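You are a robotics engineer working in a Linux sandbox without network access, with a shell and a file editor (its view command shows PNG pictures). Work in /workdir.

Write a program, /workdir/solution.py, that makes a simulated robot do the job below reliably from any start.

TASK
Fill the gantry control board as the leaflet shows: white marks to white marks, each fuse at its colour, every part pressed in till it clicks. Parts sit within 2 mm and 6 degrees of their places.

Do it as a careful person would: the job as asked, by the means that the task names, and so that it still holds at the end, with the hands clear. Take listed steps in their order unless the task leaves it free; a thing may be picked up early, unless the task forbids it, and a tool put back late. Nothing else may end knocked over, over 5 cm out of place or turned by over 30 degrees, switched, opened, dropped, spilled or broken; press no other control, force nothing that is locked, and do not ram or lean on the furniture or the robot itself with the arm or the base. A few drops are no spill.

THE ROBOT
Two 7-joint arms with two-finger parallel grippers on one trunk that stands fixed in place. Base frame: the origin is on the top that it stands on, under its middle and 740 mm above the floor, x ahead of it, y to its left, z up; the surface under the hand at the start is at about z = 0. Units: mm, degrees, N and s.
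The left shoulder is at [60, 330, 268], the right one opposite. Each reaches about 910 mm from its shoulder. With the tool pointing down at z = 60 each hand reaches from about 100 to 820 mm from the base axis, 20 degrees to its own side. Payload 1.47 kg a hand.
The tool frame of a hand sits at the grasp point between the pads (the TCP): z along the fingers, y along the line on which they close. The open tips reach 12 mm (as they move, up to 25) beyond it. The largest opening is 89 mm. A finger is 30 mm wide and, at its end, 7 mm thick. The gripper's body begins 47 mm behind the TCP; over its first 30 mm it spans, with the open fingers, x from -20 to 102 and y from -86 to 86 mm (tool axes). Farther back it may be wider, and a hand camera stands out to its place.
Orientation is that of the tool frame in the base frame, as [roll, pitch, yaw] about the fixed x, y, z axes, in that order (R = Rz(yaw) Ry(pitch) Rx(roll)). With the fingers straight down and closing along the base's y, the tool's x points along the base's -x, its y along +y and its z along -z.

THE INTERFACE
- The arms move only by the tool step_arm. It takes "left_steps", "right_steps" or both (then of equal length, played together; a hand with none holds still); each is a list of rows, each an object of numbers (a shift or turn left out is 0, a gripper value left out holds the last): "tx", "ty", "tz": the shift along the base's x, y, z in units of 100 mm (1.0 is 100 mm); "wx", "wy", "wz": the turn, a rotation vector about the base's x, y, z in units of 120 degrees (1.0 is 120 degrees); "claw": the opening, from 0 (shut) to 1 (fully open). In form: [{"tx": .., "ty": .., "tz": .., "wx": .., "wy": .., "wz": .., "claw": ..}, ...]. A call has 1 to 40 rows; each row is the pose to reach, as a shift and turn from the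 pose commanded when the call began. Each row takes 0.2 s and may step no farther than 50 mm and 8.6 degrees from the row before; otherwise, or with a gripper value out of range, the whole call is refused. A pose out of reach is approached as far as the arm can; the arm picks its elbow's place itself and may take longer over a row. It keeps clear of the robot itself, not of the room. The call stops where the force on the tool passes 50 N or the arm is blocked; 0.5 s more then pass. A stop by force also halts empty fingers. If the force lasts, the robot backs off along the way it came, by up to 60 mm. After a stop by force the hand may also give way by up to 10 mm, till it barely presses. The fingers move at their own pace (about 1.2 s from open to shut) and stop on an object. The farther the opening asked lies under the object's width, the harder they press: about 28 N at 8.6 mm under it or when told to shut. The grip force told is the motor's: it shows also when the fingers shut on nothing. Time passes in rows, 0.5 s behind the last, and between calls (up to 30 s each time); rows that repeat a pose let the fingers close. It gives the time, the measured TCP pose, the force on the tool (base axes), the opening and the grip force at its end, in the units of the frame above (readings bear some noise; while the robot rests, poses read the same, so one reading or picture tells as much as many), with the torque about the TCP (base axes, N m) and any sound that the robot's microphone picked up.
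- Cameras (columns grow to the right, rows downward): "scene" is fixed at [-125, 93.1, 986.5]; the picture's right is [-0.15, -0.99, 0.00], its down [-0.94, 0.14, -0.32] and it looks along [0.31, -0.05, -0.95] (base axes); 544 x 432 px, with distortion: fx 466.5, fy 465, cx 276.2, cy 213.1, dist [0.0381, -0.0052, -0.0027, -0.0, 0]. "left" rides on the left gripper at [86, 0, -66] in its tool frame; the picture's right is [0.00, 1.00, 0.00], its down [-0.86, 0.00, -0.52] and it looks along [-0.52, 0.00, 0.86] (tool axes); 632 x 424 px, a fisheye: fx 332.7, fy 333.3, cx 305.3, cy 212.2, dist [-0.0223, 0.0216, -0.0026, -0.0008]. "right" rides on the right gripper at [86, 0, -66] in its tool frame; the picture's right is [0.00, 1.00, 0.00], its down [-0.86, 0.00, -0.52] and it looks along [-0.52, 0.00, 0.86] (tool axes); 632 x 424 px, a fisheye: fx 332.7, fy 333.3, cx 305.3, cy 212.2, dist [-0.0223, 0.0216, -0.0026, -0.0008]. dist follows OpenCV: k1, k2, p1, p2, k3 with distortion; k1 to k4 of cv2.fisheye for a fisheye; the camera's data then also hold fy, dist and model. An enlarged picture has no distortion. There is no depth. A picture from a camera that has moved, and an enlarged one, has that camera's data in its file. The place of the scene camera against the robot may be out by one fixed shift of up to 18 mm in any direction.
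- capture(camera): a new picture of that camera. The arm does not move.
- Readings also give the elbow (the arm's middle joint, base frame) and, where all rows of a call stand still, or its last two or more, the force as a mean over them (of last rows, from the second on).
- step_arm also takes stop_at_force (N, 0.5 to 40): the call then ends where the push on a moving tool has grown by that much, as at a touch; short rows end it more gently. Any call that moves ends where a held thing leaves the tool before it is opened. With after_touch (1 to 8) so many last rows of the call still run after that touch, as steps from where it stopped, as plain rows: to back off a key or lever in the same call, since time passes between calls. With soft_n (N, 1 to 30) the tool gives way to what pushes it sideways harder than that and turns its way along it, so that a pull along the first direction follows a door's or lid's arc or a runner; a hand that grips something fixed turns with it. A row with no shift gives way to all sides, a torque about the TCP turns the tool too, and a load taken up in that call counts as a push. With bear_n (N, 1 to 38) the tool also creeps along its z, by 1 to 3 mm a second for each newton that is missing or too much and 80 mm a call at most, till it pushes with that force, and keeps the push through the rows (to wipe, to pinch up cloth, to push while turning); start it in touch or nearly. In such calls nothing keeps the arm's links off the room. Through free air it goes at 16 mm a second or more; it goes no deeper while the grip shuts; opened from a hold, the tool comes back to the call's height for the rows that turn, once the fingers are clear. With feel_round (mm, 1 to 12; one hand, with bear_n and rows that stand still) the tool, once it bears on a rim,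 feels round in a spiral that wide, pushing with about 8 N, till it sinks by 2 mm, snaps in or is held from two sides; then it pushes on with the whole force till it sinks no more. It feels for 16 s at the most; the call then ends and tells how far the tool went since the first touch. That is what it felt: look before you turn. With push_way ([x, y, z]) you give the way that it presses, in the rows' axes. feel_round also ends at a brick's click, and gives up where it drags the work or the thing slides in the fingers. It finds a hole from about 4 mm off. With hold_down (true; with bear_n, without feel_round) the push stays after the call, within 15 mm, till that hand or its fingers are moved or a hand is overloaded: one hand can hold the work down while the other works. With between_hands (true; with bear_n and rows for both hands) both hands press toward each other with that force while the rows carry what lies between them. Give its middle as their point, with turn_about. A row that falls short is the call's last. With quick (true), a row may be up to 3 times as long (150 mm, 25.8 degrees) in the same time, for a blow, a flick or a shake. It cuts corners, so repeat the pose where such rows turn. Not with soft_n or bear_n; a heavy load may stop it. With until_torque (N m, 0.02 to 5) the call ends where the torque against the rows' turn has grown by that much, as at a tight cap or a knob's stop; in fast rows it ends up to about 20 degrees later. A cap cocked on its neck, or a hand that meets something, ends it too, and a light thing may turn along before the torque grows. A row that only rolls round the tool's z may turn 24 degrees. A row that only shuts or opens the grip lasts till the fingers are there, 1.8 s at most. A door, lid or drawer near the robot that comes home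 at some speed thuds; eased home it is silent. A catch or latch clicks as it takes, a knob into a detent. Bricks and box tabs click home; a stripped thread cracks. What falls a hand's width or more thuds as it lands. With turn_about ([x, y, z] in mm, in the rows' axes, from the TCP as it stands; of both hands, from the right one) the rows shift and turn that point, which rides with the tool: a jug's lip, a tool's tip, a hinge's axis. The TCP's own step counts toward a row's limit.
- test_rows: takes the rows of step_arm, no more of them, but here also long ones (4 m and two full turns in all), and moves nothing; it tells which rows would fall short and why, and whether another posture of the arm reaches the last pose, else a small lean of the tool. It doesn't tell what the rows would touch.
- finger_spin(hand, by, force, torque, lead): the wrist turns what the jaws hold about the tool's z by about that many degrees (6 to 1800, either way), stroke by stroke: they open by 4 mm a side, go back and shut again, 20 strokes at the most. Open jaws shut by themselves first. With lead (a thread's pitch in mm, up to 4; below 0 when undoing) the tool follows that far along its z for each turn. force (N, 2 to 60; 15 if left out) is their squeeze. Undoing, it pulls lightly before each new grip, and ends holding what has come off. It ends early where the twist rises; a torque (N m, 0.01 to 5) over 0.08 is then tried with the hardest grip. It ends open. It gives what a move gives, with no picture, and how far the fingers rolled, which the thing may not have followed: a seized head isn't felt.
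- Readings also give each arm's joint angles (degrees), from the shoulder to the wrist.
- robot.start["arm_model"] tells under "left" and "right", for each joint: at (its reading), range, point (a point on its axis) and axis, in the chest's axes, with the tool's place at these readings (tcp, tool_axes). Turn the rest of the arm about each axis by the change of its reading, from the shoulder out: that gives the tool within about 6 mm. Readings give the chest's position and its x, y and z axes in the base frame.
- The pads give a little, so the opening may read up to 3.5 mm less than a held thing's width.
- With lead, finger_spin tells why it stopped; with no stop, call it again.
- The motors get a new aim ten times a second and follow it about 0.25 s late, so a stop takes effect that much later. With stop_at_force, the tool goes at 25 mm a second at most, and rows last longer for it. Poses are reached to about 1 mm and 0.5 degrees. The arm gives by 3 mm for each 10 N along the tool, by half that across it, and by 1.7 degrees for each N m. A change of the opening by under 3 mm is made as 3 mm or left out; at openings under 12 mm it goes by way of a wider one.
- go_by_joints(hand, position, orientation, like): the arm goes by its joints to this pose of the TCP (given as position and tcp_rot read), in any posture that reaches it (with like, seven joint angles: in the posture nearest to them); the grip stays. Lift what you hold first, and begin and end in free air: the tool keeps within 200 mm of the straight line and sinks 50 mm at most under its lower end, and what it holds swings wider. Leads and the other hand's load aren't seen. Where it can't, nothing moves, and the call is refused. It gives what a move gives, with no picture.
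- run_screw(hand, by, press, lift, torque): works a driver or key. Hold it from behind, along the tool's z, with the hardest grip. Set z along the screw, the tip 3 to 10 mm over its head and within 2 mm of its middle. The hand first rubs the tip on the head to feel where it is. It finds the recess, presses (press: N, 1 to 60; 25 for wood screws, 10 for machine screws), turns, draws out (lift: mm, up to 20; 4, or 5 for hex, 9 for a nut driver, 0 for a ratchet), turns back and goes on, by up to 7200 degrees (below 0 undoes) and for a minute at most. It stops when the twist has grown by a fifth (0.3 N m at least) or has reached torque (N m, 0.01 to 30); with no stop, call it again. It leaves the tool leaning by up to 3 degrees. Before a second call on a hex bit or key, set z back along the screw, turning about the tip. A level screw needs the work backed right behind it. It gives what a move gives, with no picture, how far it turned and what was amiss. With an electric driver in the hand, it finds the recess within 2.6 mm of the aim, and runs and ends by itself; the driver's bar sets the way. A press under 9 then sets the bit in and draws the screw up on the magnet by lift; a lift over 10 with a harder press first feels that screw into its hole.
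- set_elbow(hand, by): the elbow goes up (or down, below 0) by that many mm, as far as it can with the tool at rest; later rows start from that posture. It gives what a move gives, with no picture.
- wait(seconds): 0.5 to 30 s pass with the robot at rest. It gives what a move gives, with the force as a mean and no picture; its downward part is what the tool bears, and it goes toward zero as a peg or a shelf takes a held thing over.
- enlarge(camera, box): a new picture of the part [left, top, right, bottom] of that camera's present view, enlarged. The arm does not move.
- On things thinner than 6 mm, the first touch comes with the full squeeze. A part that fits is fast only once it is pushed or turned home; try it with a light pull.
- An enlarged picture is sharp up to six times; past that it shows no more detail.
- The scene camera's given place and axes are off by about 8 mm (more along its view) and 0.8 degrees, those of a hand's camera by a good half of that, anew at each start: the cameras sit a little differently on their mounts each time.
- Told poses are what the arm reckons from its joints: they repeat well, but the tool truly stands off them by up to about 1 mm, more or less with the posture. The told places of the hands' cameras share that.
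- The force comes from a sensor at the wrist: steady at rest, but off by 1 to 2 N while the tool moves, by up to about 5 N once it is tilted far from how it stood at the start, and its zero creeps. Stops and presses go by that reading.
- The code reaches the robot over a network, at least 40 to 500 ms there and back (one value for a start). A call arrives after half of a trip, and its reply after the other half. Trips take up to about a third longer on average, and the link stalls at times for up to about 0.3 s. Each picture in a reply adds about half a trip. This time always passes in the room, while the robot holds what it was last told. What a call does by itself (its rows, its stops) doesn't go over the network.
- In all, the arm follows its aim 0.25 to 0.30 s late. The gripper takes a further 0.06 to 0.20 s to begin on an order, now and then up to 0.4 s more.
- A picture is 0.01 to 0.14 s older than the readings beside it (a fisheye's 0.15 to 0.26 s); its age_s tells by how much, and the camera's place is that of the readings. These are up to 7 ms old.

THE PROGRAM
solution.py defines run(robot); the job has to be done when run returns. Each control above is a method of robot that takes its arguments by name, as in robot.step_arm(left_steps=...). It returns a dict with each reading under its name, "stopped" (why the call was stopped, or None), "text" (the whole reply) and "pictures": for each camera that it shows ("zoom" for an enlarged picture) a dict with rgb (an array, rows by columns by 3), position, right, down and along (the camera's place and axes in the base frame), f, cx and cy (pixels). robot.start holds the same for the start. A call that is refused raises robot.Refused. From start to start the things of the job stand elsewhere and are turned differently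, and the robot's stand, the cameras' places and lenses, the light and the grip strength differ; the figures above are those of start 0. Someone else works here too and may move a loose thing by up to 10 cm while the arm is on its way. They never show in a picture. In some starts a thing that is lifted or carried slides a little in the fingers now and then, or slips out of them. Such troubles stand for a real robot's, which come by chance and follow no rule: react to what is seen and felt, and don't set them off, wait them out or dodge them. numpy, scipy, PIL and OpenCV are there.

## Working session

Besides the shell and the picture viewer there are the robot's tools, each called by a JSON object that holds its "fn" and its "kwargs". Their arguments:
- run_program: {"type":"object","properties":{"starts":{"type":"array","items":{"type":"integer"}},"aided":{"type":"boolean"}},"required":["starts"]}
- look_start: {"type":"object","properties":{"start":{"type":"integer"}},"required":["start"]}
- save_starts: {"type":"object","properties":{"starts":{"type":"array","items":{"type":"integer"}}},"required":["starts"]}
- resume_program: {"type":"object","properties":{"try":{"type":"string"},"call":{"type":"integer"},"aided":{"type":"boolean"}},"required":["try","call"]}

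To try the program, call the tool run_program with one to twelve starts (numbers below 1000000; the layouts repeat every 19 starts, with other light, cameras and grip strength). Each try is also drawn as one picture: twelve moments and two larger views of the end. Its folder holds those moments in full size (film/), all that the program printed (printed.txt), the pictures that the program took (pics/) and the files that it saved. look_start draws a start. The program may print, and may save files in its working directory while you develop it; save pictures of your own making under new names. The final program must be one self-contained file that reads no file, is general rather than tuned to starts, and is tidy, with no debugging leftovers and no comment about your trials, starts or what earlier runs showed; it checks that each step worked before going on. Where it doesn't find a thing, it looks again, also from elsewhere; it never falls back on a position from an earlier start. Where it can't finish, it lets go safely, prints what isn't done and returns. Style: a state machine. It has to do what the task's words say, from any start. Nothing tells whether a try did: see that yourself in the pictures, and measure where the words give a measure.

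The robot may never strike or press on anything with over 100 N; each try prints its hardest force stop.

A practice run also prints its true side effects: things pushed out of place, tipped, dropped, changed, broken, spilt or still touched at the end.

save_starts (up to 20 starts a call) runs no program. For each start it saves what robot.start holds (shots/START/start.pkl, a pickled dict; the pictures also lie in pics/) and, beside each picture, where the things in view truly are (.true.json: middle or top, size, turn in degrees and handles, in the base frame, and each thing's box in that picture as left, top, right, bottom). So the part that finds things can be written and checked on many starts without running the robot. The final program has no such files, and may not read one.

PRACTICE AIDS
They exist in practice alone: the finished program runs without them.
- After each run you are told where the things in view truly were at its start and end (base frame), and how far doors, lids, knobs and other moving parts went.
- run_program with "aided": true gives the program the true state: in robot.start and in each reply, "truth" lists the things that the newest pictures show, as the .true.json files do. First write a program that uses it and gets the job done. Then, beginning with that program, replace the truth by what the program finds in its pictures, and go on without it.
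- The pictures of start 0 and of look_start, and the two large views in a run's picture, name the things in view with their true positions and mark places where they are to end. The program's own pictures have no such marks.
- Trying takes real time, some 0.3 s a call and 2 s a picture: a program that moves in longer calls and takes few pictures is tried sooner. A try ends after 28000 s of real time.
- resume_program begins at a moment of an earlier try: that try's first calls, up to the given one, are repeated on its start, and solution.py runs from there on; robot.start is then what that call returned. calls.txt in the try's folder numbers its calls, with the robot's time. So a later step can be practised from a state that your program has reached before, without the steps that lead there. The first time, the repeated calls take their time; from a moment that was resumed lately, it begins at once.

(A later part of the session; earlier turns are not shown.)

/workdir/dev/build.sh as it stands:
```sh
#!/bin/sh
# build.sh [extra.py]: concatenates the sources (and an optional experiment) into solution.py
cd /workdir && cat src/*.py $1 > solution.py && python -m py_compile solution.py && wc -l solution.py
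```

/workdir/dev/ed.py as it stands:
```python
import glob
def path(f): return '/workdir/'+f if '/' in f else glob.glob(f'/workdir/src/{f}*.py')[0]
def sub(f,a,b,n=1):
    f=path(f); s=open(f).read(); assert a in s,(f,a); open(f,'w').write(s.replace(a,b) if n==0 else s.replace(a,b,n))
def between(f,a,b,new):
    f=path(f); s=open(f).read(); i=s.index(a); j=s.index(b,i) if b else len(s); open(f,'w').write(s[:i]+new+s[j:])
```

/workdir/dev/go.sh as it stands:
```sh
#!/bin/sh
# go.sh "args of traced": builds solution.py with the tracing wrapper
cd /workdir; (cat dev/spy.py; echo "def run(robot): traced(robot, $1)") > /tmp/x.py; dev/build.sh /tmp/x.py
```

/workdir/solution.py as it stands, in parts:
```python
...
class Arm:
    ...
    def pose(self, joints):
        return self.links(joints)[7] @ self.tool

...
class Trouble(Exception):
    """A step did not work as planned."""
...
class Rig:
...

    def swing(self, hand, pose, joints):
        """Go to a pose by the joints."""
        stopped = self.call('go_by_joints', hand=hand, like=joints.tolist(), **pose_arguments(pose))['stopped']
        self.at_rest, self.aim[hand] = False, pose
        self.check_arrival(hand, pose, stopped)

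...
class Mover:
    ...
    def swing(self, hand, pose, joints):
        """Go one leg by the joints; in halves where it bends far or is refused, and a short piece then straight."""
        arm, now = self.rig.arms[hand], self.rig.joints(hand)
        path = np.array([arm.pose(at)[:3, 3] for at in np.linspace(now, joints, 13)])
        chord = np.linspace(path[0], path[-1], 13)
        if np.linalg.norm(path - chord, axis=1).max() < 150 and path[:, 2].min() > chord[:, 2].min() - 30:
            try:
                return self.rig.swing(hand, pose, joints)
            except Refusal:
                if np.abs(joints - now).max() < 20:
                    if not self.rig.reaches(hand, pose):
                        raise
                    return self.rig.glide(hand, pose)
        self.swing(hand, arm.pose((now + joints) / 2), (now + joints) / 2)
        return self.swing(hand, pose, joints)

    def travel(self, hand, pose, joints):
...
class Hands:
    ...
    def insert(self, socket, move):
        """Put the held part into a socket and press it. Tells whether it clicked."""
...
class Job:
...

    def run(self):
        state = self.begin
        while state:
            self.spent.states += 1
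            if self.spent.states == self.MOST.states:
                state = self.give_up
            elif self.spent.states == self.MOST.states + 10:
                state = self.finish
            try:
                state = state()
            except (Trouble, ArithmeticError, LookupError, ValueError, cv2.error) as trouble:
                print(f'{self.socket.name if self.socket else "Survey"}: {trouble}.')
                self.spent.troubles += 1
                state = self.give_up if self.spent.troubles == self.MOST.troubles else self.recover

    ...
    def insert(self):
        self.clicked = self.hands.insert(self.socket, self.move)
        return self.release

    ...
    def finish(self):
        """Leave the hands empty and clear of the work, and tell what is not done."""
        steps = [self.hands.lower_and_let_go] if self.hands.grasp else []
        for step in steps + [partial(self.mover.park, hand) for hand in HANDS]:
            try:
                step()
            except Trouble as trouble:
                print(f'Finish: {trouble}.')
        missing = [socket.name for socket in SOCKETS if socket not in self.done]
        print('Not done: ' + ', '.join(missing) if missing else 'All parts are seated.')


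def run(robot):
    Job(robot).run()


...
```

```bash
cd /workdir && cat src/j_grasp.py
```

```text
# ------------------------------------------------------------------ grasps

STANDOFF = 26.0
LEAST_CONTACT, LEAST_SEATING_CONTACT = 11.0, 30.0
MOST_SEATING_LEAN = 27.0
# The room round a part as a grasp is tried: how much wider than the part the fingers
# open, how far they stay from other things, and what that costs.
ROOMS = ((13.0, 3.0, 0.0), (9.0, 2.0, 0.7), (6.0, 0.8, 2.0))


@dataclass(eq=False)
class Grasp:
    """A hold with the tool's pose and the held face's points, both in the part's frame."""
    hold: Hold
    tool: np.ndarray
    face: np.ndarray
    cost: float
    opening: float = 0.0

    def contact(self):
        """The area on which a pad bears."""
        x, _, z = apply(inverse(self.tool), self.face).T
        beyond = np.maximum(np.c_[np.abs(x) - PAD_HALF_WIDTH, z - tip_reach(self.hold.width)] + 3, 0)
        return self.hold.area * (np.linalg.norm(beyond, axis=1) < 3).mean()

    def squared(self, kind):
        """The grasp with the pads flat on the held faces and those midway between them."""
        on_sleeve = kind.round and not self.hold.spare
        across = unit(self.tool[:3, 1] * ((1, 1, 0) if on_sleeve else np.eye(3)[self.hold.axis]))
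        position = self.tool[:3, 3] + across * (across @ (self.hold.middle - self.tool[:3, 3]))
        along = unit(np.cross(self.tool[:3, 0], across))
        face = apply(turn(Z, heading(across) - 90), self.hold.points) if on_sleeve else self.face
        return replace(self, tool=axes(np.cross(across, along), along, position), face=face)

    def shifted_to(self, kind, tool):
        """The grasp with the tool at another pose on the part, which may be on other faces."""
        alike = [hold for hold in kind.holds if abs(hold.width - self.hold.width) < 2]
        hold = self.hold if kind.round else max(alike, key=lambda hold: abs(tool[hold.axis, 1]))
        return replace(self, hold=hold, tool=tool, face=self.face if kind.round else hold.points)

    def boxes(self, opening=None):
        """The room that the hand takes as it opens and shuts, in the tool's frame."""
        opening = opening or self.opening
        return np.vstack([finger_boxes(self.hold.width, opening), palm_boxes(opening)])


def approaches(kind, way, tilts, slides):
    """Grasps with the fingers pointing about this way (in the part's frame) and their
    tips just level with the held faces; the plainest first."""
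    grasps = []
    for hold in kind.holds:
        rolls = (0,) if not kind.round else range(0, 180, 15) if abs(way[2]) > 0.9 else (heading(way),)
        for roll, side, tilt in itertools.product(rolls, (1, -1), tilts):
            across, face = side * turn(Z, roll)[:3, hold.axis], apply(turn(Z, roll), hold.points)
            along = apply(turn(across, tilt), unit(way - (way @ across) * across))
            if along @ way > 0.55:
                tool = axes(np.cross(across, along), along, hold.middle)
                side_reach, _, top = apply(inverse(tool), face).min(0) / 0.92
                cost = (angle_to(along, way) / 22) ** 2 + 1.5 * hold.spare
                grasps += [Grasp(hold, tool @ shift(slide, 0, top - tip_reach(hold.width)), face, cost + abs(slide) / 15)
                           for slide in slides if abs(slide) + side_reach < PAD_HALF_WIDTH - 2]
    return sorted(grasps, key=lambda grasp: grasp.cost)


def sunk(kind, grasp, opening, obstacles, clearance):
    """An approach taken as deep as the obstacles (in the part's frame) let it go, or None."""
    hand, fingers = grasp.boxes(opening), finger_boxes(grasp.hold.width + 1, opening)

    def free(depth):
        tool = grasp.tool @ shift(z=depth)
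        return (least_gap(posed(tool, hand), obstacles, 5) > clearance
                and (kind.round or box_gaps(posed(tool, fingers), kind.shape.boxes).min() > 0.4))

    extent = np.ptp(apply(inverse(grasp.tool), grasp.face)[:, 2]) / 0.92
    depth = wanted = deepest = min(kind.grip_depth, extent + (4 if kind.round else 2))
    if not free(wanted):
        depth = 2.0
        if not free(depth):
            return None
        for _ in range(5):
            middle = (depth + deepest) / 2
            depth, deepest = (middle, deepest) if free(middle) else (depth, middle)
    grasp = Grasp(grasp.hold, grasp.tool @ shift(z=depth), grasp.face, grasp.cost, opening)
    if grasp.contact() < LEAST_CONTACT:
        return None
    grasp.cost += 30 / grasp.contact() + 4 * (1 - depth / wanted) ** 2
    return grasp


def widened(boxes, margin):
    """The boxes, grown sideways but not upward."""
    boxes = boxes.copy()
    boxes[:, 3:6] += margin * np.sqrt(np.maximum(1 - boxes[:, 12:15] ** 2, 0))
    return boxes


@dataclass(eq=False)
class Move:
    """A hand's pose with the joint angles for it, and the cost of the way that it belongs to."""
    cost: float
    hand: str
    pose: np.ndarray
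    joints: np.ndarray
    grasp: Grasp = None


@dataclass
class Push:
    """The tool's first pose, its shift from there and the fingers' opening."""
    cost: float
    pose: np.ndarray
    way: np.ndarray
    opening: float


def cheapest(moves):
    return min((move for move in moves if move), key=lambda move: move.cost, default=None)


class Planner:
    """Chooses how a part gets from where it lies into its socket."""

    PASSING, SETTING_DOWN = 2.5, 9.0

    def __init__(self, mover):
        self.mover, self.rig, self.bench = mover, mover.rig, mover.bench
        self.barred = []

    def bar(self, move, within=5.0):
        """Keep off a move that turned out not to work, and off those within some mm of it."""
        self.barred.append((move, within))

    def move(self, hand, pose, grasp=None):
        """The move to a pose while the other arm is parked, or None."""
        if any(hand == move.hand and (np.array(gap(pose, move.pose)) < (within, 9)).all() for move, within in self.barred):
            return None
        posture = self.mover.posture(hand, pose, hand_boxes(grasp.opening if grasp else 0))
        stretch = max(0, norm((pose[:3, 3] - self.rig.arms[hand].foot)[:2]) - 420) / 400
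        return posture and Move(posture[1] + stretch, hand, pose, posture[0], grasp)

    def seating(self, hand, grasp, socket, obstacles):
        """The move that seats a part which is held like this, or None."""
        tilt, moves = lean(-grasp.tool[:3, 2]), []
        if tilt > MOST_SEATING_LEAN or grasp.hold.spare or grasp.contact() < LEAST_SEATING_CONTACT:
            return None
        for half_turn in socket.kind.turns:
            pose = self.bench.board @ socket.seat @ turn(Z, half_turn) @ grasp.tool
            if least_gap(posed(pose, grasp.boxes(grasp.hold.width + 7)), obstacles, 5) > 0.3:
                moves.append(self.move(hand, pose, grasp))
        move = cheapest(moves)
        if move:
            stripe_hidden = socket.kind.round * (angle_to(grasp.tool[:3, 0], -Y) / 35) ** 2
            off_centre = max(0, norm(apply(grasp.tool, tip_reach(grasp.hold.width) * Z)[:2]) - 7)
            move.cost += (tilt / 15) ** 2 + (45 / grasp.contact()) ** 2 + (off_centre / 8) ** 2 + stripe_hidden
        return move

    def takings(self, giver, given, socket, obstacles):
        """The grasps with which the other hand could take a part over and seat it; the best first."""
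        kind, grasps = socket.kind, []
        giving = np.vstack([posed(given.tool @ shift(z=-back), given.boxes(given.hold.width + 9)) for back in (0, STANDOFF)])
        for grasp in approaches(kind, -Z, (0, -12, 12), (0, -6, 6)):
            if grasps and grasp.cost > min(found.cost for found in grasps) + 0.5:
                break
            grasp = not grasp.hold.spare and sunk(kind, grasp, grasp.hold.width + 11, giving, 2.5)
            if grasp and least_gap(posed(grasp.tool @ shift(z=-STANDOFF), grasp.boxes()), giving, 9) > 6:
                seating = self.seating(OTHER[giver], grasp, socket, obstacles)
                if seating:
                    grasp.cost += seating.cost
                    grasps.append(grasp)
        return sorted(grasps, key=lambda grasp: grasp.cost)

    def onward_cost(self, hand, grasp, socket, obstacles):
        """What it takes to get a part that is held like this into its socket; with no socket, out of the way."""
        if not socket:
            return self.SETTING_DOWN
        seating = self.seating(hand, grasp, socket, obstacles)
        if seating:
            return min(seating.cost, self.SETTING_DOWN)
        takings = lean(-grasp.tool[:3, 2]) > 40 and self.takings(hand, grasp, socket, obstacles)
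        return min(self.PASSING + takings[0].cost, self.SETTING_DOWN) if takings else self.SETTING_DOWN

    def picking(self, part, socket):
        """The best move to take a loose part, or None."""
        obstacles, best = self.bench.obstacles(part), None
        near = obstacles[point_gaps(part.middle[None], obstacles)[0] < 200]
        around = [posed(inverse(part.pose), widened(near, margin)) for _, margin, _ in ROOMS]
        least_onward = self.SETTING_DOWN if not socket else self.PASSING + 0.5 if lean(part.pose[:3, 2]) > 75 else 0.0
        for approach in approaches(part.kind, -part.pose[2, :3], (0, -12, 12, -24, 24, -36, 36, -48, 48),
                                   (0, -6, 6, -12, 12, -17.5, 17.5, -22, 22)):
            if best and approach.cost + least_onward > best.cost - 0.5:
                break
            grasps = []
            for (wider, _, cost), boxes in zip(ROOMS, around):
                if not grasps or grasps[-1].cost > approach.cost + cost + 1.5:
                    grasp = sunk(part.kind, approach, approach.hold.width + wider, boxes, 0.4)
                    if grasp:
                        grasp.cost += cost
                        grasps.append(grasp)
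            grasp = cheapest(grasps)
            for hand in HANDS if grasp else ():
                move = self.move(hand, part.pose @ grasp.tool, grasp)
                if move and not (best and move.cost + grasp.cost + least_onward > best.cost):
                    move.cost += grasp.cost + self.onward_cost(hand, grasp, socket, obstacles)
                    best = cheapest([best, move])
        return best

    def pushes(self, part, way, obstacles):
        """The ways to push a part in one direction, with the shut fingers or with the lower one of
        a tilted hand. The more room the part has at the end, the less a push costs."""
        bottom, top = part.hull[:, 2].min(), part.hull[:, 2].max()
        shifts, backs = np.arange(0.0, 100.0, 3.0)[:, None] * way, np.arange(45.0, 0.0, -0.75)[:, None] * -way
        ends = np.r_[part.middle[:2], bottom + 2] + shifts
        room = point_gaps(ends, obstacles).min(1)
        costs = (np.maximum(part.kind.shape.span + 14 - room, 0) + shifts @ way / 20
                 + [3 * (self.bench.floor(end) < bottom - 3) for end in ends])
        slides = np.cumprod(room > min(room[0], *(np.ptp(part.hull @ level(a)) / 2 for a in range(0, 180, 10))) - 1)
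        heights = {bottom + 2, max(bottom + 2, top - 4)}
        for tilt, roll, aside, tips in itertools.product((0, -18, 18), (90, 0), (0, -4, 4), heights):
            opening, pose = FULL_OPENING * (tilt != 0), axes(level(heading(way) + roll), -Z) @ turn(X, tilt)
            tip = apply(pose, (0, np.sign(tilt) * (opening + FINGER_THICKNESS) / 2, tip_reach(opening)))
            pose = placed(pose, np.r_[part.middle[:2], tips + abs(tilt) / 18] + aside * np.cross(Z, way) - tip)
            fingers = posed(pose, finger_boxes(opening, opening))
            back = backs[np.cumprod(gaps_along(fingers, backs, part.boxes) > 1.2).sum() - 1]
            free = np.cumprod(gaps_along(fingers, back + shifts[slides > 0], obstacles) > 0.4).sum()
            if free > 2:
                best = 2 + costs[2:free].argmin()
                cost = costs[best] + abs(tilt) / 12 + (roll == 0) + abs(aside) / 4 + (tips - bottom) / 10
                yield Push(cost, moved(pose, back), shifts[best] + 1.2 * way, opening)

    def nudging(self, part, jams):
        """The best push for a part that is hemmed in, and the move to where it
        begins; or None. It keeps off the bearings toward which the part jams."""
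        obstacles = self.bench.obstacles(part)
        above = block(about(280, part.middle[0]), about(280, part.middle[1]), (part.hull[:, 2].min() + 1.5, 200))
        near = obstacles[box_gaps(obstacles, above[None])[:, 0] < 0]
        bearings = [bearing for bearing in range(0, 360, 15) if all(abs(wrap(bearing - jam)) > 35 for jam in jams)]
        pushes = [push for bearing in bearings for push in self.pushes(part, level(bearing), near)]
        for push in sorted(pushes, key=lambda push: push.cost)[:60]:
            steps, palm = np.linspace(0 * push.way, push.way, 5), palm_boxes(push.opening)
            move = cheapest(self.move(hand, pose) for hand in HANDS for pose in (push.pose, push.pose @ turn(Z, 180))
                            if gaps_along(posed(pose, palm), steps, obstacles).min() > 2)
            if move:
                return push, move
        return None

    def meeting(self, giver, given, taken):
        """The giver's and the taker's moves for passing a part from one grasp to the other, or None."""
        taker, obstacles, options = OTHER[giver], self.bench.obstacles(), []
        inward, to_giver = {hand: -SIDE[hand] * Y for hand in HANDS}, inverse(taken.tool) @ given.tool
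        for tilt, swivel, roll in itertools.product(range(0, 91, 15), (0, -25, 25), range(0, 360, 15)):
            taking = turn(Z, swivel) @ turn(np.cross(inward[taker], Z), tilt) @ axes(level(roll), -Z)
            ways = {taker: taking[:3, 2], giver: (taking @ to_giver)[:3, 2]}
            if ways[giver][2] < 0.2 and (tilt or not swivel):
                options.append((sum(norm(ways[hand] - unit(inward[hand] - Z + 0.2 * X)) ** 2 for hand in HANDS), taking))
        places = [np.array([x, y, z]) for x, z in ((290, 105), (290, 150), (260, 210)) for y in (0, -60, -120)]
        risks = [place[2] / 100 + abs(place[1]) / 150 + max(0, 1.5 - self.bench.off_board(place) / 40) for place in places]
        best = None
        for count, (cost, taking) in enumerate(sorted(options, key=lambda option: option[0])):
            for risk, place in sorted(zip(risks, places), key=lambda option: option[0]):
                if best and (2 * cost + risk > best[0] - 0.5 or count > 40):
                    break
                poses = {taker: placed(taking, place), giver: placed(taking, place) @ to_giver}
                bodies = {taker: taken.boxes(), giver: given.boxes(given.hold.width + 9)}
                if all(least_gap(posed(poses[hand], bodies[hand]), obstacles) > Mover.AIR + 3 for hand in HANDS):
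                    moves = [self.move(giver, poses[giver], given), self.move(taker, poses[taker], taken)]
                    if all(moves) and self.mover.room_between(
                            giver, moves[0].joints, bodies[giver], moves[1].joints, bodies[taker]) > Mover.AIR:
                        total = 2 * cost + risk + sum(move.cost for move in moves)
                        best = min(best or (np.inf,), (total, *moves), key=lambda option: option[0])
        return best and best[1:]

    def setting_down(self, hand, kind, grasp):
        """The move that lays a held part on a free spot of the table, or None."""
        obstacles, rests, moves = self.bench.obstacles(), [], []
        ups = [unit(-grasp.tool[:3, 2] * (1, 1, 0) + 1e-6 * X)] if kind.round else [X, -X, Y, -Y, Z, -Z]
        for up in ups + [-grasp.tool[:3, 2]]:
            tilt, bottom = lean(-(tipped(up) @ grasp.tool)[:3, 2]), (kind.shape.hull @ up).min()
            hand_low = box_gaps(posed(shift(z=300) @ tipped(up) @ grasp.tool, grasp.boxes()), TABLE).min() - 300
            steady = kind.round or any(abs(up @ rest) > 0.99 for rest in kind.rests)
            cost = (tilt / 25) ** 2 + max(0, bottom - hand_low) + 3 * (not steady)
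            rests.append((cost, shift(z=-min(bottom, hand_low)) @ tipped(up)))
        rest = min(rests, key=lambda option: option[0])[1]
        spots = np.array([(x, y, 40.0) for x in range(170, 460, 20) for y in range(-240, 420, 20)])
        room = point_gaps(spots * (1, 1, 0), obstacles[1:]).min(1)
        from_foot = np.min([np.linalg.norm(spots - arm.foot, axis=1) for arm in self.rig.arms.values()], axis=0)
        cost = ((np.maximum(0, 70 - room) / 15) ** 2 + (np.maximum(0, 260 - from_foot) / 50) ** 2
                + np.linalg.norm(spots[:, :2] - (310, 60 * SIDE[hand] + 30), axis=1) / 120)
        for i in np.argsort(cost)[:30:3]:
            for yaw in range(-180, 180, 30):
                pose = shift(*spots[i, :2]) @ turn(Z, yaw) @ rest @ grasp.tool
                move = least_gap(posed(pose, grasp.boxes()), obstacles[1:]) > 8 and self.move(hand, pose, grasp)
                if move:
                    move.cost += cost[i] + abs(yaw) / 120
                    moves.append(move)
            if len(moves) > 12:
                break
        return cheapest(moves)

    def pressing(self, socket):
        """The move that sets the shut fingertips on a seated part, or None."""
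        top = apply(self.bench.board @ socket.seat, (*socket.kind.holds[0].middle[:2], socket.kind.shape.high[2]))
        poses = [axes(level(yaw), -Z, top + tip_reach(0) * Z) for yaw in range(0, 360, 90)]
        obstacles = self.bench.obstacles(self.bench.seated[socket])
        return cheapest(self.move(hand, pose) for hand in HANDS for pose in poses
                        if least_gap(posed(pose, hand_boxes(0)), obstacles) > 2)
```

```bash
cd /workdir && python3 - <<'EOF'
import sys; sys.path.insert(0,'dev')
from ed import *
sub('g', "def swing(self, hand, pose, joints):", "def swing(self, hand, pose, joints, halvings=5):")
sub('g', """        self.swing(hand, arm.pose((now + joints) / 2), (now + joints) / 2)
        return self.swing(hand, pose, joints)
""", """        if not halvings:
            raise Trouble(f'the {hand} arm does not take up its posture')
        self.swing(hand, arm.pose((now + joints) / 2), (now + joints) / 2, halvings - 1)
        return self.swing(hand, pose, joints, halvings - 1)
""")
sub('l', """    def run(self):
        state = self.begin
""", """    def run(self):
        \"\"\"Go from state to state. Whatever goes wrong in one leads to recovery, and too much of it to giving up.\"\"\"
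        state = self.begin
""")
sub('l', "except (Trouble, ArithmeticError, LookupError, ValueError, cv2.error) as trouble:", "except Exception as trouble:")
sub('l', """            except Trouble as trouble:
                print(f'Finish: {trouble}.')""", """            except Exception as trouble:
                print(f'Finish: {trouble}.')""")
EOF
dev/build.sh && diff solution.py /tmp/solution_045.py; cp solution.py /tmp/solution_049.py; rm -rf /tmp/src_049; cp -r src /tmp/src_049; dev/go.sh ""
```

```text
2746 solution.py
1168c1168
<     def swing(self, hand, pose, joints, halvings=5):
---
>     def swing(self, hand, pose, joints):
1181,1184c1181,1182
<         if not halvings:
<             raise Trouble(f'the {hand} arm does not take up its posture')
<         self.swing(hand, arm.pose((now + joints) / 2), (now + joints) / 2, halvings - 1)
<         return self.swing(hand, pose, joints, halvings - 1)
---
>         self.swing(hand, arm.pose((now + joints) / 2), (now + joints) / 2)
>         return self.swing(hand, pose, joints)
2519d2516
<         """Go from state to state. Whatever goes wrong in one leads to recovery, and too much of it to giving up."""
2529c2526
<             except Exception as trouble:
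---
>             except (Trouble, ArithmeticError, LookupError, ValueError, cv2.error) as trouble:
2739c2736
<             except Exception as trouble:
---
>             except Trouble as trouble:
2883 solution.py
```

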